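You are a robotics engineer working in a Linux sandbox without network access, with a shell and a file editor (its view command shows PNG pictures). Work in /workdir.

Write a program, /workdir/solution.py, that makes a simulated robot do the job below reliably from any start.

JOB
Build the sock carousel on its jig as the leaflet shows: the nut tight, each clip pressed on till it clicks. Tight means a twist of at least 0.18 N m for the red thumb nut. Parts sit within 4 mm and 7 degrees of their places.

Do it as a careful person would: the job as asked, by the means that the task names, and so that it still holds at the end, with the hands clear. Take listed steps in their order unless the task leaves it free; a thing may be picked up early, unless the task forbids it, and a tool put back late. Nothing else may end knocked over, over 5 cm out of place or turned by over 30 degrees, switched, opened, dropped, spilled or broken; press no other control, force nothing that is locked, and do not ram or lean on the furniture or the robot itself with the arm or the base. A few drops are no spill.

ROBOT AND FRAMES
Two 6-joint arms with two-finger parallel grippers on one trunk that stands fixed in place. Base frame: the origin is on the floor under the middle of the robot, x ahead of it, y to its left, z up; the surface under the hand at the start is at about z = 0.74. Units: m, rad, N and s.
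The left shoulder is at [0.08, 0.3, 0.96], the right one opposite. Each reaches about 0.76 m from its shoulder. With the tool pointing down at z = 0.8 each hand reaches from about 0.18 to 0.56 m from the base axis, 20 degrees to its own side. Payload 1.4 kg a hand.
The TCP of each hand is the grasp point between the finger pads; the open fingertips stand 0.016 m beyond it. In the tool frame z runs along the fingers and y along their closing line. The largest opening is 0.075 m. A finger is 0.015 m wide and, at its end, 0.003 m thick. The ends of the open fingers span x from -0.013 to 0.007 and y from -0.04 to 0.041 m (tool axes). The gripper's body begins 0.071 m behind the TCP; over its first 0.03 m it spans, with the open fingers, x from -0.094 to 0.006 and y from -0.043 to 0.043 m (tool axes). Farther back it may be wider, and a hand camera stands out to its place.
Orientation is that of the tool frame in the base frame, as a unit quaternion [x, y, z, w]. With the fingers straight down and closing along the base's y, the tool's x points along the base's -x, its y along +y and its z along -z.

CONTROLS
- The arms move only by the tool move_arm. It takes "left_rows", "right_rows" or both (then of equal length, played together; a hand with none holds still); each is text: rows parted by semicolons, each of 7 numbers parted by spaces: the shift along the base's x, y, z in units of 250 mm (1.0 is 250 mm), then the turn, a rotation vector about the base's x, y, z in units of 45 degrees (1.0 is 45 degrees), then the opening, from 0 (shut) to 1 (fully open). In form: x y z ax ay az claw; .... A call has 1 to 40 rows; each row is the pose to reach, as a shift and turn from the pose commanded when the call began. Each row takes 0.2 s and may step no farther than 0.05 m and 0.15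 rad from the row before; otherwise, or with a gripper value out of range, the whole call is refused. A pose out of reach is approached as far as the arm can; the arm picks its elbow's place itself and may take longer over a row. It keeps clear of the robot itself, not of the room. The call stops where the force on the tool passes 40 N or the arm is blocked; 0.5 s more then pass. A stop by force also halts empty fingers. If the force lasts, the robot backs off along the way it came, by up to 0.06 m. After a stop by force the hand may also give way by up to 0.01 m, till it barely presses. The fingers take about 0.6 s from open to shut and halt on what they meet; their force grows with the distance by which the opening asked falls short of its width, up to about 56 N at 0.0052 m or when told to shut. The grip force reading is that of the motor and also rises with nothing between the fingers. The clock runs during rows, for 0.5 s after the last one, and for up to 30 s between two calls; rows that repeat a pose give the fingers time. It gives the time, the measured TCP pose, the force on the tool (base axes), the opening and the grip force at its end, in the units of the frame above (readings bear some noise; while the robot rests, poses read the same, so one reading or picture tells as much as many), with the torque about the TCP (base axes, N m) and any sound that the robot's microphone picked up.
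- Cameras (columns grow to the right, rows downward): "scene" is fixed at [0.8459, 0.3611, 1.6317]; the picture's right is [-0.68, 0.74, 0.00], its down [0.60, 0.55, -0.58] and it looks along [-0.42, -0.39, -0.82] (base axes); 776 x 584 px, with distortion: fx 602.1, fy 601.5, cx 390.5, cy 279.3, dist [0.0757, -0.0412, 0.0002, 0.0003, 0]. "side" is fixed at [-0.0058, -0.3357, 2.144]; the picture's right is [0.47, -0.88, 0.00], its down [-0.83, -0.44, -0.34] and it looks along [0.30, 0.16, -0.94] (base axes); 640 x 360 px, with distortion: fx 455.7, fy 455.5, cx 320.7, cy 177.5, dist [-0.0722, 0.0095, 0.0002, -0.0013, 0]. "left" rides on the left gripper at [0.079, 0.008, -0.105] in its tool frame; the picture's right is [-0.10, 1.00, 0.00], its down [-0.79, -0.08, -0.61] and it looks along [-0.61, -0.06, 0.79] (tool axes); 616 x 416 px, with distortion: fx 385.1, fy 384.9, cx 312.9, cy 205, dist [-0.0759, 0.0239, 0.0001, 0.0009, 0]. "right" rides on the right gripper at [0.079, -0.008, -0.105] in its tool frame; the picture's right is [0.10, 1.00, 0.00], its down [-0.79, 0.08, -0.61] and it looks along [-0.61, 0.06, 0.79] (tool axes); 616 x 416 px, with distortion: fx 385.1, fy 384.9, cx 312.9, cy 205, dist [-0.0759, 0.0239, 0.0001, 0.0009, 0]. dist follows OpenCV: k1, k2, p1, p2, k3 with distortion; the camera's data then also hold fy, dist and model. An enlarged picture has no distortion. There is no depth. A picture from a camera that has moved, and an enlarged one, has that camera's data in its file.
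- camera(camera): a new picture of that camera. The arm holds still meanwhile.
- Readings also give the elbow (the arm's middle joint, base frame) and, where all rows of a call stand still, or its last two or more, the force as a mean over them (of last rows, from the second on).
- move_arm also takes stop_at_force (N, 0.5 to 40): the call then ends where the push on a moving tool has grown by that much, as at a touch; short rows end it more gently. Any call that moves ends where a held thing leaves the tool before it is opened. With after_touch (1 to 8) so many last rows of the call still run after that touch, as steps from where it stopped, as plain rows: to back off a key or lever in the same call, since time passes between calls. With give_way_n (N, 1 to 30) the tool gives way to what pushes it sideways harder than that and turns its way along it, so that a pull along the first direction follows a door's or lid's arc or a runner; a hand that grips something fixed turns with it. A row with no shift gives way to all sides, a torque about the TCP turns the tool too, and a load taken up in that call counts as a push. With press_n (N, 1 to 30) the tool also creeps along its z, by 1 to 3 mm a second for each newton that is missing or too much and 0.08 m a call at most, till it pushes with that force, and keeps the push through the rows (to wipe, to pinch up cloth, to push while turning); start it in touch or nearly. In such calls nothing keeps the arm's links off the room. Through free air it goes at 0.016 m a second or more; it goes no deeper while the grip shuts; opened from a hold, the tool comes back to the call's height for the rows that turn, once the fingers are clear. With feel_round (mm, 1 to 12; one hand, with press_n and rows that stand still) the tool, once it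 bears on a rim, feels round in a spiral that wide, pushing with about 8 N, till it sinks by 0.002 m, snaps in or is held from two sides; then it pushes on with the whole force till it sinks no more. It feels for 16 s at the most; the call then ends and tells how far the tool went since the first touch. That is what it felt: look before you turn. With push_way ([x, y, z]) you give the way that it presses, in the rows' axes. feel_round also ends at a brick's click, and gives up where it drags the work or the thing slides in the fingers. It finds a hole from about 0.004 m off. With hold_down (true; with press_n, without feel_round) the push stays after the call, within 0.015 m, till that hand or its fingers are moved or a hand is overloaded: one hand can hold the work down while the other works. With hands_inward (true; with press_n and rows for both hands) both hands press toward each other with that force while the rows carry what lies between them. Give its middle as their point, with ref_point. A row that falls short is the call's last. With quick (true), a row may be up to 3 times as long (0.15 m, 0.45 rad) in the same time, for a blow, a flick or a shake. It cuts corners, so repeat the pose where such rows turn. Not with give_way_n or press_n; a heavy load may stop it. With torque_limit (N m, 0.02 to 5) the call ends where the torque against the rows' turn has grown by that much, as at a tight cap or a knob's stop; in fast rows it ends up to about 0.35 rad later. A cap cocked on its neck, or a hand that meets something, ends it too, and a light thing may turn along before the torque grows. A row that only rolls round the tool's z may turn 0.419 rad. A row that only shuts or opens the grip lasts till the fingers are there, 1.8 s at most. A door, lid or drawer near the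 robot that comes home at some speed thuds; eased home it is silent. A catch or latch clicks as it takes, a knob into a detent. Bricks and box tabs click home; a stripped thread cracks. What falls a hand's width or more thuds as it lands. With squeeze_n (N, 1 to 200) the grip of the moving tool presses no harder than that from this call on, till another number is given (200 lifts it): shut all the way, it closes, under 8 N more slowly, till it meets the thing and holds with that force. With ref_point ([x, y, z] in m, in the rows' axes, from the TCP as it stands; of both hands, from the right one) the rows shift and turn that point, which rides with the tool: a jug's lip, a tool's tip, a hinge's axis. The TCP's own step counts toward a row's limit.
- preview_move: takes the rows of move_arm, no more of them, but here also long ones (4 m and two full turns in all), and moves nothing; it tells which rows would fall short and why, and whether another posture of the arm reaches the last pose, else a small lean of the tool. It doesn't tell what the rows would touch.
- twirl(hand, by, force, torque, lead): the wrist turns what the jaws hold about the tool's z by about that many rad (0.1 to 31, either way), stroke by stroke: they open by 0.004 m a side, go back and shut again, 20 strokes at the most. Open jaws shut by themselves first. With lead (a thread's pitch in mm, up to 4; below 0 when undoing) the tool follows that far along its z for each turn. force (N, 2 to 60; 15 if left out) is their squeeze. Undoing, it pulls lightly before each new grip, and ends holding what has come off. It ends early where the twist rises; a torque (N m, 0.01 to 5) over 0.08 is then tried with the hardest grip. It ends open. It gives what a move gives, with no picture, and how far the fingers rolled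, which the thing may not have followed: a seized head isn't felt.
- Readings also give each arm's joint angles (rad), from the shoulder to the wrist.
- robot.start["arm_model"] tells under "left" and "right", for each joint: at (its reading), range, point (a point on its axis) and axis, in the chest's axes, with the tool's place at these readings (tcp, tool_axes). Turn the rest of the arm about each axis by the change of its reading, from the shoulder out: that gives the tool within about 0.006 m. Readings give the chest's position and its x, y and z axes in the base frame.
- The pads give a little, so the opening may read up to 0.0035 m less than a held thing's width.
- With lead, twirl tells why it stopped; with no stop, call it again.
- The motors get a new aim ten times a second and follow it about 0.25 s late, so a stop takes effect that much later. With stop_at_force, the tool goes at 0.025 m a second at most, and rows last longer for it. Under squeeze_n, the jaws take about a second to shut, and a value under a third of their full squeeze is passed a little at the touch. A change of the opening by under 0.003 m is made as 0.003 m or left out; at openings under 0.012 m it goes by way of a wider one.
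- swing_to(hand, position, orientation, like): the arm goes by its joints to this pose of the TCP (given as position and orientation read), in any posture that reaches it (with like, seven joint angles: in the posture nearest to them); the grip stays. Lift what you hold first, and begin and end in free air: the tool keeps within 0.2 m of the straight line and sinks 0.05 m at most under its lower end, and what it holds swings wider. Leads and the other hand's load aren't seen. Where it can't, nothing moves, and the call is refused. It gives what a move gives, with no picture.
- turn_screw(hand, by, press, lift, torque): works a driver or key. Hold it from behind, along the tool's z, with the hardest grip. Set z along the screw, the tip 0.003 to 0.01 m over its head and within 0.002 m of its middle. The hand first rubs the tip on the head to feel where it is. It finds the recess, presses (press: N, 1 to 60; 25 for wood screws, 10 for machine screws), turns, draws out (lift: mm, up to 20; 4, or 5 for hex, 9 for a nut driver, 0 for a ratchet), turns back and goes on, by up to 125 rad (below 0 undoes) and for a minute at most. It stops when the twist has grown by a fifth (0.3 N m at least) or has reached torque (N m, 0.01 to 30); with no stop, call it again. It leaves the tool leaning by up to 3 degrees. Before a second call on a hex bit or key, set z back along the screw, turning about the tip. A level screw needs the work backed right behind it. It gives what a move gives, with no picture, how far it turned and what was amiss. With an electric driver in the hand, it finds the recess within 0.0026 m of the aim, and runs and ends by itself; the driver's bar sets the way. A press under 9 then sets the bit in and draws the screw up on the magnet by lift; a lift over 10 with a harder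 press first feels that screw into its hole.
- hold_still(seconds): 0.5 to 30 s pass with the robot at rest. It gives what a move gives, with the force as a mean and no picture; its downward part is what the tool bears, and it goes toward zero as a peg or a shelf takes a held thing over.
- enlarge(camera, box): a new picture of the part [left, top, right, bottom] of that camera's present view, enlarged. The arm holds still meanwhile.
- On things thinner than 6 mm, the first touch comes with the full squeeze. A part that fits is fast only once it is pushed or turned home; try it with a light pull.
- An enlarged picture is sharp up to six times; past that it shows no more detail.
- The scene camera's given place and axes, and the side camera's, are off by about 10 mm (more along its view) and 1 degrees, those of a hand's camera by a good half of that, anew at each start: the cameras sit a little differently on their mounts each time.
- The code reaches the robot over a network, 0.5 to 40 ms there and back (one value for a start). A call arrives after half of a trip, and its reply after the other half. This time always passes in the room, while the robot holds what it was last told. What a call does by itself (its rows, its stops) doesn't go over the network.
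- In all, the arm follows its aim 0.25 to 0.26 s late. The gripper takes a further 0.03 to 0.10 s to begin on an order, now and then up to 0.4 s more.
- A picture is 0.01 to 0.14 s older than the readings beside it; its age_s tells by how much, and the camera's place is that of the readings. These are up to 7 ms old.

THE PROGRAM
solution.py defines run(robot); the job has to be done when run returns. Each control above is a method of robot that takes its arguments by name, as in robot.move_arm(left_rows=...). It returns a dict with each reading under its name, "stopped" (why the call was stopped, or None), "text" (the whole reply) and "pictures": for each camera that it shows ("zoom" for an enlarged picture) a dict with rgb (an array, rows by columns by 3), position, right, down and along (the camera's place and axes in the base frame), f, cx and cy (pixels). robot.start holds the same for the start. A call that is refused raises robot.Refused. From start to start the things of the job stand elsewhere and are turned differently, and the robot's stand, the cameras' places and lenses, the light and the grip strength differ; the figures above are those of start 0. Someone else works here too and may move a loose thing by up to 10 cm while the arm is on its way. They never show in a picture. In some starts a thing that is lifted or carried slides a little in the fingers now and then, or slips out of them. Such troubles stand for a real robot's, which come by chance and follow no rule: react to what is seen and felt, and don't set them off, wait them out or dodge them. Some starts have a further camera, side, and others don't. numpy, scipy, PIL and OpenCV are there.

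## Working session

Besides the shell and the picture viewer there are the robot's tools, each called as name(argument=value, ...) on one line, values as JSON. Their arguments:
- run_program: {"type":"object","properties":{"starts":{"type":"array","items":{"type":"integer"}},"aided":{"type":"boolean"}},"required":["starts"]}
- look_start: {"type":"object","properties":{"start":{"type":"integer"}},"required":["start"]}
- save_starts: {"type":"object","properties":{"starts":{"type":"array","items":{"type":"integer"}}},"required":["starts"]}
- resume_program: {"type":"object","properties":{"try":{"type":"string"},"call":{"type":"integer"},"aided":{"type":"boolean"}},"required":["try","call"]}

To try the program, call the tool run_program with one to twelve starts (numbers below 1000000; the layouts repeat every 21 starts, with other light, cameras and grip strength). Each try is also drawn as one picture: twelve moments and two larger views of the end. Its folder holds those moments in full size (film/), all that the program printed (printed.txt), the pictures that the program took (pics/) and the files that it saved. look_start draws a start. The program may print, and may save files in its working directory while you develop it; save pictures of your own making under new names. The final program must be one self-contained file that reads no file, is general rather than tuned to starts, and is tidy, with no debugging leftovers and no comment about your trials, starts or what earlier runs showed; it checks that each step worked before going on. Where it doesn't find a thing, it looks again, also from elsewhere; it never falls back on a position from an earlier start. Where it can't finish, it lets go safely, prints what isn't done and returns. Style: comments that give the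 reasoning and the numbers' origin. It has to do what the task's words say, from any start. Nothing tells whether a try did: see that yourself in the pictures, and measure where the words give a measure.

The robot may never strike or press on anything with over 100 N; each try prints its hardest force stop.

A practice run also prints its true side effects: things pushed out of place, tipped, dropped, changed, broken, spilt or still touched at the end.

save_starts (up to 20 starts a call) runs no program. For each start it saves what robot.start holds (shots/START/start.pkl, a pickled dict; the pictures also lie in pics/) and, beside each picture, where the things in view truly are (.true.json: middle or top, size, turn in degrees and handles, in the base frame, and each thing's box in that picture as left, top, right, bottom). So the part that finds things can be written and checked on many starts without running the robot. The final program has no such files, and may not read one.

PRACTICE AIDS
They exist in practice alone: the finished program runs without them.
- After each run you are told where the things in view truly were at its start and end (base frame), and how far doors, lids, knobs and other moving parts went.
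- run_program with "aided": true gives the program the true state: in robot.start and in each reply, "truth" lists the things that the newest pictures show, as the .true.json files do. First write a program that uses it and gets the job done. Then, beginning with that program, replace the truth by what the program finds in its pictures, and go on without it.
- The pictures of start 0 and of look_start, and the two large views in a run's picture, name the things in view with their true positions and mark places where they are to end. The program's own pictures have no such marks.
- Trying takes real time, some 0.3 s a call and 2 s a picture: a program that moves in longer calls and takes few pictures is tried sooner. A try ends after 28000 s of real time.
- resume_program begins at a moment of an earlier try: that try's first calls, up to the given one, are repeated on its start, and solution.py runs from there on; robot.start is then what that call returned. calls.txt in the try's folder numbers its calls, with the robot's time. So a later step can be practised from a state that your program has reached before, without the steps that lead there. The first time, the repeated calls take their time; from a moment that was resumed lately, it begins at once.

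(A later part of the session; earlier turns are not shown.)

```bash
cd /workdir && cat src/30_view.py src/45_things.py
```

```text
# ---------------------------------------------------------------- pictures and edge fitting

class View:
    """A picture without distortion. The camera's frame has x right, y down, z along the view."""

    def __init__(self, picture, camera=None):
        self.camera, self.q, self.terms = camera, None, None
        self.rgb = np.ascontiguousarray(picture["rgb"])
        self.f, self.centre = picture["f"], np.array([picture["cx"], picture["cy"]])
        if "dist" in picture:
            k = np.array([[self.f, 0, self.centre[0]], [0, picture["fy"], self.centre[1]], [0, 0, 1]])
            even = k.copy()
            even[1, 1] = self.f
            maps = cv2.initUndistortRectifyMap(k, np.array(picture["dist"], float), None, even,
                                               self.rgb.shape[1::-1], cv2.CV_32FC1)
            self.rgb = cv2.remap(self.rgb, *maps, cv2.INTER_CUBIC, borderMode=cv2.BORDER_REPLICATE)
        axes = np.array([picture["right"], picture["down"], picture["along"]]).T
        self.given = pose(picture["position"], Rotation.from_matrix(axes).as_matrix())
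        self.pose = self.given
        self.size = np.array(self.rgb.shape[1::-1])
        # On a log scale an edge is as strong in shadow as in light. Colour counts more than
        # brightness, since shadows have edges in brightness alone.
        r, g, b = np.log(cv2.GaussianBlur(self.rgb.astype(np.float32), (0, 0), 0.8) + 12).transpose(2, 0, 1)
        self.tones = np.dstack([(r + g + b) / 3, 1.2 * (r - g), 0.9 * (r + g) / 2 - 0.9 * b])
        self.known_slopes = {}

    def slopes(self, blur):
        """The tones' slopes along x and y, and their products, from which a step's height in any direction follows."""
        if blur not in self.known_slopes:
            image = cv2.GaussianBlur(self.tones, (0, 0), 0.8 * blur)
            dx, dy = (cv2.Sobel(image, -1, *d) * (blur / 4) for d in ((1, 0), (0, 1)))
            self.known_slopes = {blur: (dx, dy, np.dstack([np.einsum("ijk,ijk->ij", a, b) for a, b in ((dx, dx), (dx, dy), (dy, dy))]))}
        return self.known_slopes[blur]

    def balance(self):
        """The colour cast, as the commonest tint of what is seen of the grey table."""
        uv = self.project(grid_of(np.arange(0.25, 0.65, 0.01), np.arange(-0.5, 0.6, 0.01), [TABLE]))
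        light, *tint = sample(self.tones, uv[self.inside(uv)][:, None])[:, 0].T
        tint = np.array(tint).T[(light > np.log(70)) & (np.abs(tint).max(axis=0) < 0.45)]
        if len(tint) < 50:
            return np.zeros(3, np.float32)
        middle = np.median(tint, axis=0)
        for width in (0.15, 0.1, 0.06):
            weight = np.exp(-((tint - middle) ** 2).sum(axis=1) / width ** 2) + 1e-9
            middle = weight @ tint / weight.sum()
        return np.r_[0, middle].astype(np.float32)

    def without_picture(self):
        return SimpleNamespace(camera=self.camera, q=self.q, terms=self.terms, given=self.given)

    def reaches(self, point, widths):
        """Search widths given in mm at a point, as pixels."""
        scale = self.f / norm(point - self.pose[:3, 3])
        return [max(3, int(width * MM * scale)) for width in widths]

    def pixels(self, points):
        """Pixels of points given in the camera's frame."""
        return points[..., :2] / np.maximum(points[..., 2:], 1e-3) * self.f + self.centre

    def project(self, points):
        return self.pixels(apply(inv(self.pose), points))

    def inside(self, uv, margin=0):
        return np.all((uv >= margin) & (uv <= self.size - 1 - margin), axis=-1)

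    def rays(self, uv):
        xy = (np.asarray(uv, float) - self.centre) / self.f
        return np.concatenate([xy, np.ones_like(xy[..., :1])], axis=-1) @ self.pose[:3, :3].T

    def on_level(self, uv, z):
        rays = self.rays(uv)
        return self.pose[:3, 3] + rays * (z - self.pose[2, 3]) / rays[..., 2:]


def sample(image, uv):
    uv = np.asarray(uv, np.float32)
    flat = uv.reshape(len(uv), -1, 2)
    out = cv2.remap(image, flat[..., 0], flat[..., 1], cv2.INTER_LINEAR, borderMode=cv2.BORDER_REPLICATE)
    return out.reshape(uv.shape[:-1] + image.shape[2:])


class Edges:
    """Points on the visible edges of a shape, and the steps in the picture that lie near them.

    seen is the shape's pose in the camera's frame; blockers are (shape, pose in that frame,
    margin) of things that may stand in the way."""

    def __init__(self, view, shape, seen, blockers=(), spacing=5.0):
        self.view = view
        eye = inv(seen)[:3, 3]
        a, b = shape.corners[shape.edges].transpose(1, 0, 2)
        facing = np.einsum("ekj,ej->ek", shape.normals, eye - a) > 0
        outline = facing[:, 0] != facing[:, 1]
        shown = np.flatnonzero(outline | (shape.sharp & facing.any(axis=1)))
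        ua, ub = view.pixels(apply(seen, a[shown])), view.pixels(apply(seen, b[shown]))
        ends = np.cumsum(np.minimum(np.linalg.norm(ub - ua, axis=1), 2000.0))
        at = np.arange(spacing / 2, ends[-1], spacing)
        k = np.searchsorted(ends, at)
        starts = np.r_[0, ends[:-1]]
        share = (at - starts[k]) / (ends[k] - starts[k])
        edge = shown[k]
        points = a[edge] + share[:, None] * (b - a)[edge]
        along = (ub - ua)[k] / np.linalg.norm((ub - ua)[k], axis=1, keepdims=True)
        keep = view.inside(view.pixels(apply(seen, points)), 4)
        keep[keep] = ~shape.hides(eye, points[keep], -0.08 * MM)
        for other, where, margin in blockers:
            back = inv(where)
            keep[keep] = ~other.hides(back[:3, 3], apply(back @ seen, points[keep]), margin)
        self.edge, self.share, self.points = edge[keep], share[keep], points[keep]
        self.outline = outline[self.edge]
        self.along = along[keep]
        self.across = self.along[:, ::-1] * [-1, 1]
        self.uv = view.pixels(apply(seen, self.points))
        # On the silhouette, the side on which the thing lies (1 or -1 along across); elsewhere 0.
        self.inward, self.tint = np.zeros(len(self)), shape.tint
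        if shape.tint is not None:
            aside = np.c_[self.across, 0 * self.inward] * 0.6 * MM
            for side in (1, -1):
                self.inward += side * shape.hides(eye, apply(inv(seen), 2 * (apply(seen, self.points) + side * aside)))

    def __len__(self):
        return len(self.points)

    def search(self, reach):
        """Finds the three strongest steps within reach pixels across each point's edge."""
        steps = np.arange(-reach - 2, reach + 3)
        uv = (self.uv[:, None, None] + steps[:, None, None] * self.across[:, None, None]
              + np.array([-1.5, 0, 1.5])[:, None] * self.along[:, None, None])
        strip = sample(self.view.tones, uv).mean(axis=2)
        slope = np.linalg.norm(strip[:, 2:] - strip[:, :-2], axis=2)
        if self.tint is not None:
            # On the silhouette only a step into the thing's colour counts, not a shadow or a highlight.
            rise = (strip[:, 2:] - strip[:, :-2]) @ self.tint * self.inward[:, None]
            slope = np.where(self.inward[:, None] != 0, np.minimum(slope, 2.5 * np.maximum(rise, 0)), slope)
        before, here, after = slope[:, :-2], slope[:, 1:-1], slope[:, 2:]
        peaks = np.where((here >= before) & (here > after), here, 0)
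        best = np.argsort(-peaks, axis=1)[:, :3]
        before, here, after, peaks = (np.take_along_axis(v, best, 1) for v in (before, here, after, peaks))
        fine = np.clip(0.5 * (after - before) / np.maximum(2 * here - before - after, 1e-9), -0.5, 0.5)
        self.found = (self.uv * self.across).sum(axis=1)[:, None] + best - reach + fine
        # Grain makes steps of up to about 0.03; one of 0.15 is a sure edge.
        self.strength = np.clip((peaks - 0.03) / 0.12, 0, 1)
        return self

    def offsets(self, seen):
        return (self.view.pixels(apply(seen, self.points)) * self.across).sum(axis=1)

    def match(self, seen, width):
        """Each point's distance to its likeliest step, and the weight that it deserves."""
        miss = self.found - self.offsets(seen)[:, None]
        weight = self.strength / (1 + (miss / width) ** 2) ** 2
        best = weight.argmax(axis=1)[:, None]
        return np.take_along_axis(miss, best, 1)[:, 0], np.take_along_axis(weight, best, 1)[:, 0]

    def rate_moves(self, moves, rates, blur):
        """How well each move lays the points on steps running their way, as a score up to 1.
        rates tells how far each point goes in the picture for each of a move's numbers."""
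        pick = slice(None, None, len(self) // 300 + 1)
        uv = self.uv[pick, None] + moves @ rates[pick]
        dx, dy, products = self.view.slopes(blur)
        xx, xy, yy = sample(products, uv).transpose(2, 0, 1)
        nx, ny = self.across[pick].T[:, :, None]
        across = np.maximum(xx * nx * nx + 2 * xy * nx * ny + yy * ny * ny, 0)
        fit = np.sqrt(across) - 0.7 * np.sqrt(np.maximum(xx + yy - across, 0))
        if self.tint is not None:
            inward, tint = self.inward[pick, None], self.tint.astype(np.float32)
            rise = (sample(dx @ tint, uv) * nx + sample(dy @ tint, uv) * ny) * inward
            fit = np.where(inward != 0, np.minimum(fit, 2.5 * rise), fit)
        return (np.clip(fit, -0.05, 0.2) * self.view.inside(uv)).mean(axis=0) / 0.2

    def best_shift(self, reach):
        """The best shift in the picture, up to reach pixels, and its score."""
        coarse = max(1, int(reach / 20))
        moves = grid_of(*[np.arange(-reach, reach + 1, coarse)] * 2)
        scores = self.rate_moves(moves, np.tile(np.eye(2), (len(self), 1, 1)), coarse)
        return moves[scores.argmax()], scores.max()


def search_edges(targets, moves, step):
    """The best of a lattice of small moves, step metres apart, where a fit might stick half way.
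    The targets are as for fit_edges."""
    scores, blur = -1e-6 * np.abs(moves).sum(axis=1), None
    for view, shape, place, blockers in targets:
        seen = place(np.zeros(moves.shape[1]))
        edges = Edges(view, shape, seen, blockers, 2.5)
        if len(edges) >= 8:
            blur = blur or max(1, round(0.6 * step * view.f / norm(apply(seen, edges.points).mean(axis=0))))
            rates = np.stack([view.pixels(apply(place(s), edges.points)) - edges.uv for s in np.eye(moves.shape[1]) * 1e-5], 1) * 1e5
            scores = scores + len(edges) * edges.rate_moves(moves, rates, blur)
    return moves[scores.argmax()]


def fit_edges(targets, spread, schedule=(12, 6, 3), spacing=5.0, start=None):
    """Finds the parameters that lay shapes on the edges of pictures.

    A target is (view, shape, place, blockers), where place(v) is the shape's pose in the
    camera's frame for parameters v. spread is the standard deviation of each parameter before
    the pictures were seen, or their covariance. schedule lists the search widths in pixels.
    Returns v, its covariance and, for each target, the share of edge points that were matched."""
    spread = np.asarray(spread, float)
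    prior = np.linalg.inv(spread) if spread.ndim == 2 else np.diag(spread ** -2)
    v = np.zeros(len(prior)) if start is None else start
    steps = np.eye(len(v)) * 1e-5
    info, scores = prior, [0.0] * len(targets)
    for reach in schedule:
        sets = []
        for k, (view, shape, place, blockers) in enumerate(targets):
            seen = place(v)
            edges = Edges(view, shape, seen, blockers, max(spacing, reach / 2))
            scores[k] = 0.0
            if len(edges) >= 8:
                here = edges.offsets(seen)
                rates = np.array([edges.offsets(place(v + s)) - here for s in steps]).T * 1e5
                sets.append((k, edges.search(reach), place, rates))
        for width in np.maximum(reach * np.array([0.7, 0.5, 0.35, 0.25]), 0.9):
            info, pull = prior.copy(), -prior @ v
            for k, edges, place, rates in sets:
                miss, weight = edges.match(place(v), width)
                scores[k] = float(weight.mean())
                # Neighbouring points share their errors: they count as good to 1.5 widths each.
                weight = weight / (1.5 * width) ** 2
                info += rates.T @ (rates * weight[:, None])
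                pull += rates.T @ (miss * weight)
            v = v + np.linalg.solve(info, pull)
    return v, np.linalg.inv(info), scores


# ---------------------------------------------------------------- the things, measured from pictures (mm)

TABLE = 0.74
JIG_TOP = TABLE + 80 * MM
SLOT_TURN = 72 * DEG
PIN_RADIUS, PIN_TOP, STUD_TOP = 21.0, 9.0, 33.0

# The jig's frame: the origin in the middle of the hub's plate, x along one of its five slots.
HUB = Shape([post(30, -7.5, 0, n=40), post(3.9, 0, STUD_TOP, chamfer=1)]
            + [apply(turn(Z, k * SLOT_TURN), post(3, 0, PIN_TOP, PIN_RADIUS, n=16)) for k in range(5)]
            + [apply(turn(Z, (k + 0.5) * SLOT_TURN), prism([(14, 0), (29.8, 10.4), (29.8, -10.4)], 0, 5.6))
               for k in range(5)])
# The rim's edges are chamfered, and show 2 mm below its top.
RIM = Shape([post(128.2, -10.4, -2, n=96)], [(circle(65.9, -2, n=64), Z)])
STAND = Shape([post(100, -80, -10)])
SHELF = Shape([block(-90, 165, -437, 437, 817, 880)])

# The leaflet's frame: the origin under the middle of its lower edge, x away from the reader.
LEAFLET_LEAN = turn(Y, 30 * DEG)
LEAFLET = Shape([apply(shift(z=8 * MM) @ LEAFLET_LEAN, block(0, 3, -210, 210, 0, 305))])
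BOARD_TOP = 12.0
BOARD = Shape([block(-145, 145, -64, 64, 0, BOARD_TOP)])


def fingers(opening, top=5):
    """Both fingers in the tool's frame, down to their top-th section. A section gives its z, the
    x of the back edge, and the y of the inner face and of the outer face in front and behind."""
    sections = [(15, -4.5, 0.1, 2.8, 2.8), (2.4, -17.9, 0.4, 5, 4.5), (-12, -26.7, 0.7, 7.6, 7.7),
                (-27.2, -37.4, 1, 13.9, 14.6), (-46, -70, 1.3, 21.8, 18.4), (-56, -94, 1.5, 25.5, 22)][:top + 1]
    rings = [[(6.2, inner, z), (6.2, front, z), (back, inner, z), (back, behind, z)]
             for z, back, inner, front, behind in sections]
    return [(np.array(a + b) * MM + Y * opening / 2) * [1, side, 1] for side in (1, -1) for a, b in zip(rings, rings[1:])]


@functools.lru_cache(maxsize=None)
def hand_shape_mm(opening):
    return Shape(fingers(opening * MM) + [block(-94, 10, -65, 65, -100, -54)])


def hand_shape(opening):
    """The fingers and the gripper's front, as they stand in the way of their own camera."""
    return hand_shape_mm(round(opening / MM))


class Solid:
    """A box, or a cylinder along its z, that the robot keeps clear of. Sizes are in mm."""

    def __init__(self, place, low, high, cylinder=False):
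        low, high = np.array(low) * MM, np.array(high) * MM
        self.place, self.half, self.cylinder = place @ pose((low + high) / 2), (high - low) / 2, cylinder

    def at(self, place):
        return Solid(place @ self.place, -self.half / MM, self.half / MM, self.cylinder)

    def distance(self, points):
        p = np.abs((points - self.place[:3, 3]) @ self.place[:3, :3])
        if self.cylinder:
            a, b = np.hypot(p[..., 0], p[..., 1]) - self.half[0], p[..., 2] - self.half[2]
            return np.hypot(np.maximum(a, 0), np.maximum(b, 0)) + np.minimum(np.maximum(a, b), 0)
        a, b, c = np.moveaxis(p - self.half, -1, 0)
        outside = np.sqrt(np.maximum(a, 0) ** 2 + np.maximum(b, 0) ** 2 + np.maximum(c, 0) ** 2)
        return outside + np.minimum(np.maximum(np.maximum(a, b), c), 0)


def solid_box(x0, x1, y0, y1, z0, z1):
    return Solid(np.eye(4), (x0, y0, z0), (x1, y1, z1))


def solid_post(radius, z0, z1, x=0.0, y=0.0):
    return Solid(np.eye(4), (x - radius, y - radius, z0), (x + radius, y + radius, z1), True)


TINT = {"green": np.array([0, -1, 0]), "red": np.array([0, 1, -0.4]), "yellow": np.array([0, -0.6, 0.8]), "blue": np.array([0, -0.4, -0.9])}


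class Kind:
    """A kind of part. Its origin is the lower mouth of its hole, with z up as it is fitted."""

    def __init__(self, name, colour, count, shape, solids, rests):
        self.name, self.colour, self.count, self.shape, self.solids = name, colour, count, shape, solids
        self.low, self.high = shape.corners.min(axis=0), shape.corners.max(axis=0)
        self.middle = (self.low + self.high) / 2
        # Balls that stand for the part when it is carried: its corners, and points along its edges.
        ends = shape.corners[shape.edges]
        points = (ends[:, :1] + np.linspace(0, 1, 16)[:, None] * (ends[:, 1:] - ends[:, :1])).reshape(-1, 3)
        points = points[np.unique((points / (6 * MM)).round(), axis=0, return_index=True)[1]]
        self.balls = np.c_[points, np.zeros(len(points))]
        # Points spread through its body, where a picture has to show its colour.
        cloud = grid_of(*(np.linspace(a, b, max(5, int((b - a) / (3 * MM))) + 2)[1:-1] for a, b in zip(self.low, self.high)))
        inside = np.any([(cloud @ p[:, :3].T + p[:, 3]).max(axis=1) < -1 * MM for p in shape.planes], axis=0)
        self.body = cloud[inside][np.random.default_rng(0).permutation(inside.sum())[:60]]
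        # The ways it can rest on a level top: its middle over the origin, its length along x.
        self.rests = []
        for rest in rests:
            rest = rest @ pose(-self.middle)
            self.rests.append(shift(z=-apply(rest, shape.corners)[:, 2].min()) @ rest)
        self.length = np.eye(3)[np.argmax(self.high - self.low)]
        self.round = self.high[0] - self.low[0] == self.high[1] - self.low[1] > self.high[2]

    def stands(self, place):
        return abs(place[2, :3] @ self.length) > 0.85

    def nearest_rest(self, place):
        return min(self.rests, key=lambda rest: norm(np.abs(rest[2, :3]) - np.abs(place[2, :3])))

    def levelled(self, place):
        """The place turned about the part's middle into the nearest way of resting."""
        ups = [Z] + [rest[2, :3] * [side, side, 1] for rest in self.rests for side in (1, -1)]
        up = max(ups, key=lambda up: up @ place[2, :3])
        return place @ pose(self.middle) @ turn(unit(np.cross(up, place[2, :3])), angle_between(up, place[2, :3])) @ pose(-self.middle)


def clip_kind(colour, length, socket, hole, half_width, sections):
    body = np.array([(a * half, b * half_width, z) for a in (1, -1) for b in (1, -1) for z, half in sections]) * MM
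    shape = Shape([post(socket, 0, 9.9, n=24), body], [(circle(hole, 0), -Z)], TINT[colour])
    # Lying, it rests on its socket and near the tip of its jaws.
    return Kind(colour + " clip", colour, 5, shape,
                [solid_post(socket, 0, 10), solid_box(-sections[0][1], sections[0][1], -half_width, half_width, 10, length)],
                [turn(Y, 93 * DEG), turn(Y, 91 * DEG) @ turn(Z, 90 * DEG)])


# An arm's head, round its hole, is a little higher than its bar.
ARM_TOP, HEAD_TOP = 11.2, 12.0
INNER_PEG, OUTER_PEG, PEG_TOP = 51.4, 102.6, 20.0
ARM = Kind("arm", "green", 5,
           Shape([block(-8.5, 115.5, -6.95, 6.95, 0, ARM_TOP), post(2.5, ARM_TOP, PEG_TOP, INNER_PEG, n=16, chamfer=1),
                  post(3.5, ARM_TOP, PEG_TOP, OUTER_PEG, n=16, chamfer=1)],
                 [(circle(3.65, ARM_TOP), Z), (circle(3.65, 0), -Z), (np.array([(9.1, -6.5, ARM_TOP), (9.1, 6.5, ARM_TOP)]) * MM, Z)], TINT["green"]),
           [solid_box(-9, 115, -7, 7, 0, ARM_TOP), solid_post(2.5, ARM_TOP, 20, INNER_PEG), solid_post(3.5, ARM_TOP, 20, OUTER_PEG)],
           [np.eye(4)])
DISC = Kind("clamp disc", "white", 1, Shape([post(27.7, 0, 4, n=40), post(12.8, 4, 12, n=32)], [(circle(4.6, 12), Z), (circle(4.6, 0), -Z)]),
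            [solid_post(28, 0, 4), solid_post(13, 4, 12)], [np.eye(4)])
NUT = Kind("thumb nut", "red", 1, Shape([post(7.6, 0, 6, n=24), post(14, 6, 16, n=32)], [(circle(4.2, 16), Z), (circle(4.2, 0), -Z)], TINT["red"]),
           [solid_post(7.6, 0, 6), solid_post(14, 6, 16)], [np.eye(4)])
# A clip's x stands on its two flat faces; the sections give its z and half its thickness there.
YELLOW = clip_kind("yellow", 47, 6.5, 2.65, 5.85, [(12.9, 6.05), (39.6, 5.0), (47, 2.35)])
BLUE = clip_kind("blue", 56, 8.3, 3.7, 7.5, [(12.8, 7.7), (46.3, 6.4), (56, 3.1)])
CLIPS = [YELLOW, BLUE]
KINDS = [ARM, DISC, NUT] + CLIPS

JIG_SOLIDS = [solid_post(130, -12, 0), solid_post(117, -80, -12), solid_post(31.5, 0, 6), solid_post(24, 0, 9), solid_post(4, 0, 35)]
LEAFLET_SOLIDS = [solid_box(0, 6, -215, 215, -10, 310).at(shift(z=8 * MM) @ LEAFLET_LEAN), solid_box(0, 190, -215, 215, 0, 10),
                  solid_box(90, 190, -150, 150, 0, 160)]
BOARD_SOLIDS = [solid_box(-145, 145, -64, 64, 0, BOARD_TOP)] + [solid_post(3.5, BOARD_TOP, 21, x, y)
                                                               for x in range(-116, 117, 58) for y in (-36, 36)]
# The walls behind the table and to its right, from the jig's middle.
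WALL_SOLIDS = [solid_box(570, 900, -900, 900, 0, 1500), solid_box(-300, 900, -1100, -760, 0, 1500)]
# The robot's own shelf, with 5 mm to spare since the arm refuses to come near it, and the mast on it.
TRUNK_SOLIDS = [solid_box(-90, 170, -442, 442, 812, 885), solid_post(45, 880, 1800, -20)]
```

```bash
cd /workdir && cat src/40_arm.py src/50_find.py src/55_room.py; cat dev.py rec.py ed.py
```

```text
# ---------------------------------------------------------------- the arms and their calibration

SIDE = {"left": 1, "right": -1}
# Joint ranges, link lengths and offsets are those of robot.start["arm_model"].
LOW = np.array([-2.583, -1.536, 0.035, -1.536, 0.035, -2.059])
HIGH = np.array([3.019, 2.059, 3.054, 1.536, 3.107, 2.059])
UPRIGHT = np.array([0, 0, 1, 1, 1, 0]) * np.pi / 2
UPPER_ARM, FOREARM, FOREARM_KINK = 0.264, np.hypot(0.245, 0.06), np.arctan2(0.06, 0.245)
WRIST, TOOL_LENGTH, TOOL_OFFSET = 0.074, 0.1663, 0.044
DOWN = np.diag([-1.0, 1.0, -1.0])
# A hand's camera in its tool frame, as the pictures' data give it.
MOUNT = {"left": twist(np.array([78.75, 7.95, -105.1, -495.8, -547.0, 1602.3]) * MM),
         "right": twist(np.array([79.4, -8.1, -104.8, -534.2, -484.0, 1415.9]) * MM)}


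def arm_base(hand):
    return np.array([0.06, 0.3 * SIDE[hand], 0.96])


def chain(hand, q):
    """The tool's pose, and a point on each joint's axis and that axis, at joint angles q."""
    s = SIDE[hand]
    out = np.array([np.cos(q[0]), -s * np.sin(q[0]), 0])
    side = np.array([-out[1], out[0], 0])

    def lean(angle):
        return np.sin(angle) * out + np.cos(angle) * Z

    pitch = q[1] + q[2] + q[3]
    ahead, wrist_axis = lean(pitch), lean(pitch - np.pi / 2)
    shoulder = arm_base(hand) + 0.02 * out
    elbow = shoulder + UPPER_ARM * lean(q[1])
    knuckle = elbow + FOREARM * lean(q[1] + q[2] - FOREARM_KINK)
    wrist = knuckle + WRIST * ahead
    swing, roll = s * (q[4] - np.pi / 2), -s * q[5]
    z = np.cos(swing) * ahead + np.sin(swing) * side
    across = np.cos(swing) * side - np.sin(swing) * ahead
    x = -np.cos(roll) * wrist_axis + np.sin(roll) * across
    y = np.sin(roll) * wrist_axis + np.cos(roll) * across
    tool = pose(wrist + TOOL_LENGTH * z + TOOL_OFFSET * x, np.array([x, y, z]).T)
    return (tool, np.array([arm_base(hand), shoulder, elbow, knuckle, wrist, wrist]),
            np.array([-s * Z, side, side, side, s * wrist_axis, -s * z]))


def forward(hand, q):
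    return chain(hand, q)[0]


def inverse(hand, tool):
    """The joint angles for a tool pose, or for many, elbow up; NaN where the arm is too short."""
    s = SIDE[hand]
    x, z = tool[..., :3, 0], tool[..., :3, 2]
    wrist = tool[..., :3, 3] - TOOL_LENGTH * z - TOOL_OFFSET * x - arm_base(hand)
    azimuth = np.arctan2(wrist[..., 1], wrist[..., 0])

    def split(v):
        return (v[..., 0] * np.cos(azimuth) + v[..., 1] * np.sin(azimuth),
                v[..., 1] * np.cos(azimuth) - v[..., 0] * np.sin(azimuth), v[..., 2])

    (x_out, x_side, x_up), (z_out, z_side, z_up), (out, _, up) = split(x), split(z), split(wrist)
    pitch = np.arctan2(z_out, z_up) % (2 * np.pi)
    sin, cos = np.sin(pitch), np.cos(pitch)
    r, h = out - 0.02 - WRIST * sin, up - WRIST * cos
    d = np.hypot(r, h)
    d = np.where((d > 0.05) & (d < UPPER_ARM + FOREARM), d, np.nan)
    shoulder = np.arctan2(r, h) - np.arccos((UPPER_ARM ** 2 + d * d - FOREARM ** 2) / (2 * UPPER_ARM * d))
    elbow = np.arccos((d * d - UPPER_ARM ** 2 - FOREARM ** 2) / (2 * UPPER_ARM * FOREARM)) + FOREARM_KINK
    swing = np.arcsin(np.clip(z_side, -1, 1))
    roll = np.arctan2(np.cos(swing) * x_side - np.sin(swing) * (sin * x_out + cos * x_up), cos * x_out - sin * x_up)
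    return np.stack([-s * azimuth, shoulder, elbow, pitch - shoulder - elbow, np.pi / 2 + s * swing, -s * roll], -1)


def jacobian(hand, q, point=None):
    """How a point that rides on the tool shifts, and the tool turns, for each joint."""
    tool, points, axes = chain(hand, q)
    return np.vstack([np.cross(axes, (tool[:3, 3] if point is None else point) - points).T, axes.T])


def gravity(hand, q):
    """The joints' torques from the arm's own weight, with masses guessed from its size."""
    tool, points, axes = chain(hand, q)
    centres = np.array([points[0], *((points[1:4] + points[2:5]) / 2), points[5], apply(tool, [-0.044, 0, -0.09])])
    masses = np.triu(np.tile([0, 1.4, 1.0, 0.45, 0.4, 0.7], (6, 1)))
    lever = masses @ centres - masses.sum(axis=1)[:, None] * points
    return 9.81 * (lever[:, 0] * axes[:, 1] - lever[:, 1] * axes[:, 0])


def cross_matrix(v):
    return np.array([[0, -v[2], v[1]], [v[2], 0, -v[0]], [-v[1], v[0], 0]])


def moved_with(origin, point):
    """The nudge at point that goes with a nudge of a rigid body at origin."""
    m = np.eye(6)
    m[:3, 3:] = -cross_matrix(point - origin)
    return m


def both(rotation):
    return np.kron(np.eye(2), rotation[:3, :3])


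class Calibration:
    """Where the arms, the cameras and the jig truly are, fitted to all pictures of the jig.

    An arm has three sets of unknowns: its joints' errors, the place of its base and the place
    of its camera. A joint's true angle is its reading plus five terms: an offset, a sag with the
    load, a slack that the load takes up, a slack that trails the last motion, and a scale error."""

    JOINT_MEAN = np.array([[0, 0, 0, 0, 0, 0], [0, 0.02, 0, 0.4, 0.2, 0], [0, 0, 0, 0, 0.1, 0],
                           [-0.13, -0.02, 0, -0.02, -0.08, -0.25], [0, 0, 0, 0, 0, 0]]) * DEG
    JOINT_SPREAD = np.array([[0.5, 0.5, 0.5, 3.5, 2.5, 4], [0.01, 0.05, 0.1, 0.4, 0.4, 0.01],
                             [0.01, 0.01, 0.01, 0.1, 0.1, 0.01], [0.06, 0.03, 0.05, 0.05, 0.05, 0.15],
                             [0.2, 0.2, 0.2, 0.2, 0.2, 0.15]]) * DEG
    # What these terms leave unexplained in one posture, as joint angles.
    LEFT_OVER = np.array([0.06, 0.04, 0.04, 0.08, 0.08, 0.12]) * DEG
    SLOTS = {"left": slice(0, 42), "right": slice(42, 84), "scene": slice(84, 90), "side": slice(90, 96),
             "jig": slice(96, 102)}

    def __init__(self):
        # Measured against the level table, the arms' bases lean back by about 0.9 degrees.
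        hand_mean = np.r_[self.JOINT_MEAN.ravel(), 0, 0, -5 * MM, 0, -0.9 * DEG, np.zeros(7)]
        hand_spread = np.r_[self.JOINT_SPREAD.ravel(), [20 * MM] * 3, np.array([0.12, 0.2, 0.6]) * DEG, [5 * MM] * 3, [0.6 * DEG] * 3]
        fixed_spread = [10 * MM, 10 * MM, 20 * MM] + [1 * DEG] * 3
        self.mean = np.r_[hand_mean, hand_mean, np.zeros(18)]
        # The jig stands level on the table; its place on it is open.
        spread = np.r_[hand_spread, hand_spread, fixed_spread, fixed_spread, 0.05, 0.05, 1e-5, 1e-5, 1e-5, 1.0]
        self.prior = np.diag(spread ** -2)
        # The fingertips lie only some millimetres from their reading, though they lean by
        # degrees: in an ordinary posture, an arm's errors nearly cancel at the TCP.
        for hand, side in SIDE.items():
            usual = pose((0.4, 0.25 * side, 0.85), DOWN)
            rates, first = np.zeros((3, len(spread))), self.SLOTS[hand].start
            rates[:, first:first + 6] = jacobian(hand, inverse(hand, usual))[:3]
            rates[:, first + 30:first + 36] = moved_with(arm_base(hand), usual[:3, 3])[:3]
            self.prior += rates.T @ rates / (4 * MM) ** 2
        self.x = self.mean.copy()
        self.covariance = np.linalg.inv(self.prior)
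        self.jig_guess = np.eye(4)
        self.sightings = []

    @property
    def jig(self):
        return nudge(self.jig_guess, self.x[self.SLOTS["jig"]])

    @staticmethod
    def terms(hand, q, trail):
        load = gravity(hand, q)
        return np.array([np.ones(6), load, np.tanh(load / 0.05), trail, q - UPRIGHT])

    def error(self, hand, terms):
        return (self.x[self.SLOTS[hand]][:30].reshape(5, 6) * terms).sum(axis=0)

    def base(self, hand):
        return nudge(pose(arm_base(hand)), self.x[self.SLOTS[hand]][30:36]) @ pose(-arm_base(hand))

    def tool(self, hand, q, trail=np.zeros(6)):
        """The tool's true pose when the joints read q."""
        return self.base(hand) @ forward(hand, q + self.error(hand, self.terms(hand, q, trail)))

    def rough_joints(self, hand, tools):
        """What the joints read, but for sag and slack, when the tool truly has these poses."""
        return inverse(hand, inv(self.base(hand)) @ tools) - self.x[self.SLOTS[hand]][:6]

    def joints(self, hand, tool, trail=np.zeros(6)):
        """What the joints read when the tool truly has this pose."""
        rough = self.rough_joints(hand, tool)
        return rough + self.x[self.SLOTS[hand]][:6] - self.error(hand, self.terms(hand, rough, trail))

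    def mount(self, camera):
        error = twist(self.x[self.SLOTS[camera]][-6:])
        return MOUNT[camera] @ error if camera in MOUNT else error

    def camera(self, view):
        hand = view.camera
        if hand in MOUNT:
            return self.base(hand) @ forward(hand, view.q + self.error(hand, view.terms)) @ self.mount(hand)
        return view.given @ self.mount(hand)

    def predict(self, view, thing):
        """The pose of the jig or of the camera's own hand in the camera's frame, how it changes
        with the unknowns, and the covariance that the model leaves unexplained."""
        camera, jig = self.camera(view), self.jig
        rates, noise = np.zeros((6, len(self.x))), np.diag([0.2 * MM] * 3 + [0.05 * DEG] * 3) ** 2
        seen = inv(camera) @ jig if thing == "jig" else inv(self.mount(view.camera))
        slot = self.SLOTS[view.camera]
        rates[:, slot.stop - 6:slot.stop] = -moved_with(np.zeros(3), seen[:3, 3])
        if thing == "jig":
            rates[:, self.SLOTS["jig"]] = both(camera.T)
            if view.camera in MOUNT:
                joints = -both(camera.T) @ jacobian(view.camera, view.q, jig[:3, 3])
                rates[:, slot.start:slot.start + 30] = np.tile(joints, 5) * view.terms.ravel()
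                rates[:, slot.start + 30:slot.start + 36] = -both(camera.T) @ moved_with(arm_base(view.camera), jig[:3, 3])
                noise += joints @ np.diag(self.LEFT_OVER ** 2) @ joints.T
        return seen, rates, noise

    def expect(self, view, thing):
        """That pose, and the covariance of its error."""
        seen, rates, noise = self.predict(view, thing)
        return seen, noise + rates @ self.covariance @ rates.T

    def add(self, view, thing, seen, covariance):
        self.sightings.append((view.without_picture(), thing, seen, covariance))
        for _ in range(3 if len(self.sightings) < 20 else 1):
            info = self.prior.copy()
            pull = info @ (self.mean - self.x)
            for view, thing, seen, covariance in self.sightings:
                expected, rates, noise = self.predict(view, thing)
                miss = gap(expected, seen)
                weight = np.linalg.inv(covariance + noise)
                # A sighting that stays far from the rest is a wrong match: it counts for less.
                unsure = covariance + noise + rates @ self.covariance @ rates.T
                weight /= 1 + (miss @ np.linalg.solve(unsure, miss) / 25) ** 2
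                info += rates.T @ weight @ rates
                pull += rates.T @ weight @ miss
            self.x += np.linalg.solve(info, pull)
        self.covariance = np.linalg.inv(info)


# ---------------------------------------------------------------- finding the fixed things

def find_rim(view):
    """The likeliest middle of the jig in a view, and a score that is near 1 for a clear sight.

    Seen from above at its height, the jig is a wooden ring round a grey hub."""
    cell = 4 * MM
    xs, ys = np.arange(0, 1.0, cell), np.arange(-0.8, 0.8, cell)
    uv = view.project(grid_of(xs, ys, [JIG_TOP])).reshape(len(xs), len(ys), 2)
    _, red, yellow = (sample(view.tones, np.clip(uv, -9, 9999)) - view.balance()).transpose(2, 0, 1)
    # Wood is yellower than it is red; the floor's tiles are the other way round.
    wood = np.clip((yellow - 0.08) / 0.12, 0, 1) * np.clip((yellow - 0.75 * red) / 0.06, 0, 1) * (red > 0.02)
    wood = (wood * view.inside(uv)).astype(np.float32)
    radius = np.hypot(*np.mgrid[-42:43, -42:43]) * cell / MM

    def share(inner, outer):
        ring = ((radius >= inner) & (radius < outer)).astype(np.float32)
        return cv2.filter2D(wood, -1, ring / ring.sum(), borderType=cv2.BORDER_CONSTANT)

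    score = share(40, 125) * (1 - share(0, 24)) * (1 - share(133, 160))
    i, j = np.unravel_index(score.argmax(), score.shape)
    return np.array([xs[i], ys[j], JIG_TOP]), float(score[i, j])


def outline_scores(view, corners, places, blur):
    """How well a flat outline lies on a picture's edges, for each place (x, y, heading)."""
    image = cv2.GaussianBlur(view.tones, (0, 0), blur)
    dx, dy = (cv2.Sobel(image, -1, *d) * blur / 4 for d in ((1, 0), (0, 1)))
    sides = np.roll(corners, -1, axis=0) - corners
    points = (corners[:, None] + np.linspace(0.06, 0.94, 8)[:, None] * sides[:, None]).reshape(-1, 3)
    ahead = points + np.repeat(sides, 8, axis=0) * 0.01
    scores = []
    for some in np.array_split(places, len(places) // 5000 + 1):
        c, s = np.cos(some[:, 2:]), np.sin(some[:, 2:])
        uv, further = (view.project(np.stack([some[:, :1] + c * p[:, 0] - s * p[:, 1], some[:, 1:2] + s * p[:, 0] + c * p[:, 1],
                                              0 * c + p[:, 2]], -1)) for p in (points, ahead))
        tx, ty = ((further - uv) / np.linalg.norm(further - uv, axis=2, keepdims=True)).transpose(2, 0, 1)[..., None]
        gx, gy = sample(dx, np.clip(uv, -9, 9999)), sample(dy, np.clip(uv, -9, 9999))
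        fit = np.linalg.norm(gx * ty - gy * tx, axis=2) - 2 * np.linalg.norm(gx * tx + gy * ty, axis=2)
        scores.append((np.clip(fit / 0.12, 0, 1) * view.inside(uv, 3)).mean(axis=1))
    return np.concatenate(scores)


def on_table(x, y, yaw):
    return pose((x, y, TABLE), rot(Z * yaw))


def find_flat(views, shape, corners, places):
    """The pose on the table, among places, at which the outline of a big flat thing fits best."""
    scores = sum(outline_scores(v, corners + TABLE * Z, places, 2.5) for v in views)
    guess = on_table(*places[scores.argmax()])
    # Each camera's own error counts as a further shift of the thing in its view.
    targets = [(v, shape, lambda x, v=v, k=k: inv(v.pose) @ nudge(guess, np.r_[x[:2] + x[3 + 2 * k:5 + 2 * k], 0, 0, 0, x[2]]), ())
               for k, v in enumerate(views)]
    x, _, matched = fit_edges(targets, [0.01, 0.01, 0.05] + [s for v in views for s in [MM if v.camera in MOUNT else 8 * MM] * 2], (10, 6, 3))
    return nudge(guess, np.r_[x[:2], 0, 0, 0, x[2]]), max(matched)


def round_jig(jig, distances, bearings, turns):
    """Places at these distances and bearings from the jig, turned from their bearing by turns."""
    d, bearing, off = grid_of(distances, bearings, turns).T
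    return np.c_[jig[0] + d * np.cos(bearing), jig[1] + d * np.sin(bearing), bearing + off]


def find_leaflet(views, jig):
    """The leaflet stands beyond the jig and faces the robot."""
    corners = apply(shift(z=8 * MM) @ LEAFLET_LEAN, np.array([(0, -210, 0), (0, 210, 0), (0, 210, 305), (0, -210, 305)]) * MM)
    places = round_jig(jig, np.arange(0.17, 0.42, 0.008), np.arange(-70, 71, 2) * DEG, np.arange(-36, 37, 2) * DEG)
    return find_flat(views, LEAFLET, corners, places)


def find_board(views, jig):
    """The peg board lies beside the jig, with a long side toward it."""
    corners = np.array([(-145, -64, 10), (145, -64, 10), (145, 64, 10), (-145, 64, 10)]) * MM
    places = round_jig(jig, np.arange(0.2, 0.4, 0.008), np.arange(-160, -19, 1.6) * DEG, np.arange(60, 121, 3) * DEG)
    return find_flat(views, BOARD, corners, places)


# ---------------------------------------------------------------- keeping clear

def hand_balls(hand, opening):
    """Balls (x, y, z, radius) that cover a gripper and its camera, in the tool's frame."""
    return hand_balls_mm(hand, round(opening / MM))


@functools.lru_cache(maxsize=None)
def hand_balls_mm(hand, opening):
    points, opening = [], opening * MM
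    for k, piece in enumerate(fingers(opening)):
        # Close together at the fingertips, which work beside thin pegs.
        step = (3, 5, 8, 12, 12)[k % 5] * MM
        for along in np.linspace(0, 1, int((piece[0, 2] - piece[4, 2]) / step) + 2)[:-1]:
            ring = piece[:4] + along * (piece[4:] - piece[:4])
            for front, back in (ring[[0, 2]], ring[[1, 3]]):
                points += list(np.linspace(front, back, int((front[0] - back[0]) / step) + 2))
    half = opening / 2 / MM + 15
    balls = [(x, y, -62, 12) for x in (-4, -24, -44, -64, -85) for y in (-half, 0, half)]
    balls += [(x, y, -80, 11) for x in (-4, -24, -44, -64, -85) for y in (-37, -18, 0, 18, 37)]
    balls += [(-44, 0, z, 32) for z in (-105, -130)] + [(-85, 0, z, 24) for z in (-105, -125)]
    balls += [(85, 8 * SIDE[hand], -112, 19)] + [(x, 8 * SIDE[hand], -130 + x / 5, 8) for x in range(-10, 70, 13)]
    return np.vstack([np.c_[points, np.zeros(len(points))], np.array(balls) * MM])


def arm_balls(hand, q):
    """Balls that cover an arm from its elbow to its wrist, for a posture or many."""
    out = np.stack([np.cos(q[..., 0]), -SIDE[hand] * np.sin(q[..., 0]), 0 * q[..., 0]], -1)

    def lean(angle):
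        return np.sin(angle)[..., None] * out + np.cos(angle)[..., None] * Z

    pitch = q[..., 1:4].sum(axis=-1)
    elbow = arm_base(hand) + 0.02 * out + UPPER_ARM * lean(q[..., 1])
    knuckle = elbow + FOREARM * lean(q[..., 1] + q[..., 2] - FOREARM_KINK)
    wrist = knuckle + WRIST * lean(pitch)
    centres = [elbow + (knuckle - elbow) * k / 5 for k in range(6)] + [wrist, wrist + 0.04 * lean(pitch - np.pi / 2)]
    centres = np.stack(centres, -2)
    return np.concatenate([centres, np.full(centres.shape[:-1] + (1,), 0.04)], -1)


def carried(tools, balls):
    """Balls of the tool's frame in the room, for a pose or many."""
    centres = balls[..., :3] @ np.swapaxes(tools[..., :3, :3], -1, -2) + tools[..., None, :3, 3]
    return np.concatenate([centres, np.broadcast_to(balls[..., 3:], centres.shape[:-1] + (1,))], -1)


def clearance(balls, solids, enough=0.04):
    """The least distance from each cloud of balls to the solids, up to enough."""
    centres, radii = balls[..., :3], balls[..., 3]
    least = np.full(balls.shape[:-2], enough)
    low, high = (centres - radii[..., None]).min(axis=-2), (centres + radii[..., None]).max(axis=-2)
    for solid in solids:
        reach = np.abs(solid.place[:3, :3]) @ solid.half + enough
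        near = np.all((low < solid.place[:3, 3] + reach) & (high > solid.place[:3, 3] - reach), axis=-1)
        if near.any():
            least[near] = np.minimum(least[near], (solid.distance(centres[near]) - radii[near]).min(axis=-1))
    return least


def own_room(hand, q, balls):
    """The distance from balls that a hand carries to its own arm's base and upper arm."""
    shoulder, elbow = arm_base(hand), arm_balls(hand, q)[..., :1, :3]
    centres, radii, upper = balls[..., :3] - shoulder, balls[..., 3], elbow - shoulder
    along = np.clip((centres * upper).sum(axis=-1, keepdims=True) / (upper * upper).sum(axis=-1, keepdims=True), 0, 1)
    to_base = solid_post(65, -80, 60).distance(centres)
    return (np.minimum(np.linalg.norm(centres - along * upper, axis=-1) - 0.05, to_base) - radii).min(axis=-1)


TABLE_SOLID = solid_box(-2000, 2000, -2000, 2000, 0, TABLE / MM)


def strain(q):
    """How awkward postures are: near 0 for easy ones, and infinite within 3 degrees of a joint's
    end or with the elbow all but straight."""
    low = np.where(np.arange(6) == 2, FOREARM_KINK + 0.15, LOW)
    room = np.nan_to_num(np.minimum(q - low, HIGH - q))
    cost = (np.maximum(1 - room / [0.3, 0.3, 0.6, 0.25, 0.5, 0.3], 0) ** 2).sum(axis=-1)
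    return np.where(room.min(axis=-1) > 0.05, cost, np.inf)
from core import *
import pickle
from PIL import Image
np.set_printoptions(precision=3,suppress=True,linewidth=170)
def draw(view,items,scale=1,box=None):
    im=cv2.resize(view.rgb,None,fx=scale,fy=scale,interpolation=cv2.INTER_CUBIC)
    for it in items:
        shape,seen=it[:2];bl=it[2] if len(it)>2 else ();col=it[3] if len(it)>3 else (255,0,255)
        e=Edges(view,shape,seen,bl,spacing=4/scale)
        for u in (e.uv+.5)*scale-.5: cv2.circle(im,(int(round(u[0]*16)),int(round(u[1]*16))),10,col,-1,cv2.LINE_AA,4)
    if box is not None: im=im[int(box[1]*scale):int(box[3]*scale),int(box[0]*scale):int(box[2]*scale)]
    return im
def grid(ims,out,cols=3,w=None,labels=None):
    if w: ims=[cv2.resize(i,(w,int(i.shape[0]*w/i.shape[1])),interpolation=cv2.INTER_AREA if w<i.shape[1] else cv2.INTER_CUBIC) for i in ims]
    H=max(i.shape[0] for i in ims);W=max(i.shape[1] for i in ims);rows=-(-len(ims)//cols)
    M=np.zeros((rows*H,cols*W,3),np.uint8)
    for k,i in enumerate(ims):
        y,x=k//cols*H,k%cols*W;M[y:y+i.shape[0],x:x+i.shape[1]]=i
        cv2.putText(M,str(labels[k] if labels else k),(x+4,y+16),0,.5,(255,255,0),1,cv2.LINE_AA)
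    Image.fromarray(M).save(out)
def loadpic(path):
    import json
    d=json.load(open(path+'.json'));d['rgb']=np.array(Image.open(path+'.png').convert('RGB'));return d
def tcp(r,h): return pose(r[h+'_position'],Rotation.from_quat(r[h+'_orientation']).as_matrix())
def ba(items,make,G,free,iters=4,reach=4,prior=(.004,.004,.01,.06,.06,.06),gsig=2.):
    """items: list of dict(views=[(view,Tcam_from_group,blockers)],S=pose); make(g)->list of shapes' (pieces,marks)"""
    G=dict(G)
    for it in range(iters):
        defs=make(G);shapes=[Shape(*d) for d in defs]
        def corners(g): return [np.vstack(list(d[0])+[m[0] for m in d[1]]) for d in make(g)]
        c0=corners(G);dc=[[(b-a)/1e-3 for a,b in zip(c0,corners({**G,k:G[k]+1e-3}))] for k in free]
        H=np.eye(len(free))/gsig**2;b=np.zeros(len(free));back=[];sc=[]
        for item in items:
            S=item['S'];A=[];B=[];r=[];w=[]
            for v,T,bl in item['views']:
                for si,sh in enumerate(shapes):
                    e=Edges(v,sh,T@S,bl,3.)
                    if len(e)<8: continue
                    e.search(reach+1);miss,ww=e.match(T@S,max(.8,reach/3));o=e.offsets(T@S)
                    A.append(np.array([e.offsets(T@nudge(S,s))-o for s in np.eye(6)*1e-6]).T*1e6)
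                    p0=e.points;cols=[]
                    for d in dc:
                        dd=d[si][sh.edges[e.edge]];e.points=p0+1e-2*(dd[:,0]*(1-e.share[:,None])+dd[:,1]*e.share[:,None]);cols.append((e.offsets(T@S)-o)*100)
                    B.append(np.array(cols).T);r.append(miss);w.append(ww)
            A,B,r,w=np.vstack(A),np.vstack(B),np.concatenate(r),np.concatenate(w);item['score']=w.mean();sc.append(w.mean())
            Hi=np.linalg.inv(A.T@(A*w[:,None])+np.diag(np.array(item.get('prior',prior))**-2.));AB=A.T@(B*w[:,None]);ar=A.T@(r*w)
            H+=B.T@(B*w[:,None])-AB.T@Hi@AB;b+=B.T@(r*w)-AB.T@Hi@ar;back.append((Hi,AB,ar))
        d=np.linalg.solve(H,b)
        for k,x in zip(free,d): G[k]+=x
        for item,(Hi,AB,ar) in zip(items,back): item['S']=nudge(item['S'],Hi@(ar-AB@d))
    print('score',np.round(np.mean(sc),3),{k:round(float(v),2) for k,v in G.items()})
    return G
def full(v):
    r,g,b=np.log(cv2.GaussianBlur(v.rgb.astype(np.float32),(0,0),0.8)+12).transpose(2,0,1)
    v.tones=np.dstack([(r+g+b)/3,1.2*(r-g),0.9*(r+g)/2-0.9*b]);v.known_slopes={};return v
NAMED={'hub':HUB,'rim':RIM,'leaflet':LEAFLET,'board':BOARD,**{k.name:k.shape for k in KINDS}}
class Tracer:
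    """dev: logs to trace.txt, streams views to views.pkl, saves the state at each step"""
    def __init__(s): s.f=open('trace.txt','w');s.v=open('views.pkl','wb');s.last=None;s.troubles=[]
    def line(s,*a): print(*[np.round(x,1) if isinstance(x,np.ndarray) else round(x,3) if isinstance(x,float) else x for x in a],file=s.f,flush=True)
    def __call__(s,cell,tag,view,*a):
        import rec,time
        n=cell.robot.n;cell.robot.note=s.line
        if view is not None:
            things,a=a[0],a[1:]
            pickle.dump((n,tag,rec.slim(view),[(next(k for k,x in NAMED.items() if x is sh),p) for sh,p in things],{h.name:(h.grip,h.held and h.held.kind.name) for h in cell.hands.values()}),s.v);s.v.flush()
        if tag=='step': rec.save(cell,f'state{n}.pkl');a+=('sim',round(cell.robot.time),'wall',round(time.time()-cell.robot.t0),'cpu',round(time.process_time()))
        if tag=='TROUBLE': s.troubles.append(f'{n} {a[0]}');rec.save(cell,f'trouble{n}.pkl')
        s.line(n,tag,*a)
def dev_run(robot,state=None,action=None):
    import rec,traceback,time
    cv2.setNumThreads(1);tr=Tracer();Cell.trace=lambda s,*a:tr(s,*a)
    c=rec.load(state,robot) if state else Builder(rec.Rec(robot));c.robot.note=tr.line
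    try:
        if not state and action: c.survey()
        action(c) if action else c.build()
    except Exception as e:
        tr.line(traceback.format_exc());print('CRASH',repr(e))
    if not action:
        try: c.leave()
        except Exception as e: tr.line(traceback.format_exc())
    rec.save(c,'end.pkl')
    print([len(c.fitted(k)) for k in KINDS],c.robot.n,'calls, wall',round(time.time()-c.robot.t0),'cpu',round(time.process_time()),tr.troubles[:8])
# dev only: records calls, lets a state be saved and resumed
import pickle,time,numpy as np,copy,cv2
class Rec:
    def __init__(s,robot,n=0): s.r=robot;s.n=n;s.start=robot.start;s.Refused=robot.Refused;s.t0=time.time();s.f=open('log.pkl','wb');s.note=None;s.time=0
    def __getattr__(s,name):
        if name.startswith('__') or name in('r','n','log'): raise AttributeError(name)
        f=getattr(s.r,name)
        def g(**kw):
            out=f(**kw);s.n+=1;s.time=out.get('time',s.time)
            pickle.dump((s.n,name,kw,{k:v for k,v in out.items() if k!='pictures'}),s.f);s.f.flush()
            if s.note and (out.get('stopped') or out.get('heard')): s.note(s.n,'  !',out.get('stopped'),out.get('heard'))
            return out
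        return g
def stream(path):
    with open(path,'rb') as f:
        while True:
            try: yield pickle.load(f)
            except (EOFError,pickle.UnpicklingError): return
def slim(v):
    v=copy.copy(v);v.tones=None;v.known_slopes={};return v
def save(cell,path):
    r=cell.robot;cell.robot=None
    for h in cell.hands.values(): h.robot=None;h.reply={k:v for k,v in h.reply.items() if k!='pictures'}
    pickle.dump((r.n,cell),open(path,'wb'));cell.robot=r
    for h in cell.hands.values(): h.robot=r
def relink(cell):
    import core
    for p in cell.parts: p.kind=next(k for k in core.KINDS if k.name==p.kind.name)
    for k,v in dict(last_laid=None,shunned=[],attempt=None,surveyed=True).items(): cell.__dict__.setdefault(k,v)
    return cell
def load(path,robot):
    n,cell=pickle.load(open(path,'rb'));r=Rec(robot,n);cell.robot=r
    for h in cell.hands.values(): h.robot=r;h.note(robot.start)
    return relink(cell)
def state(path): return relink(pickle.load(open(path,'rb'))[1])
def edit(p,*pairs):
    p='/workdir/src/'+p+'.py';s=open(p).read()
    for a,b in pairs:
        if isinstance(a,tuple):
            i=s.index(a[0]);j=s.index(a[1],i) if a[1] else len(s);s=s[:i]+b+s[j:]
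        else:
            assert s.count(a)==1,(p,a,s.count(a));s=s.replace(a,b)
    open(p,'w').write(s)
```

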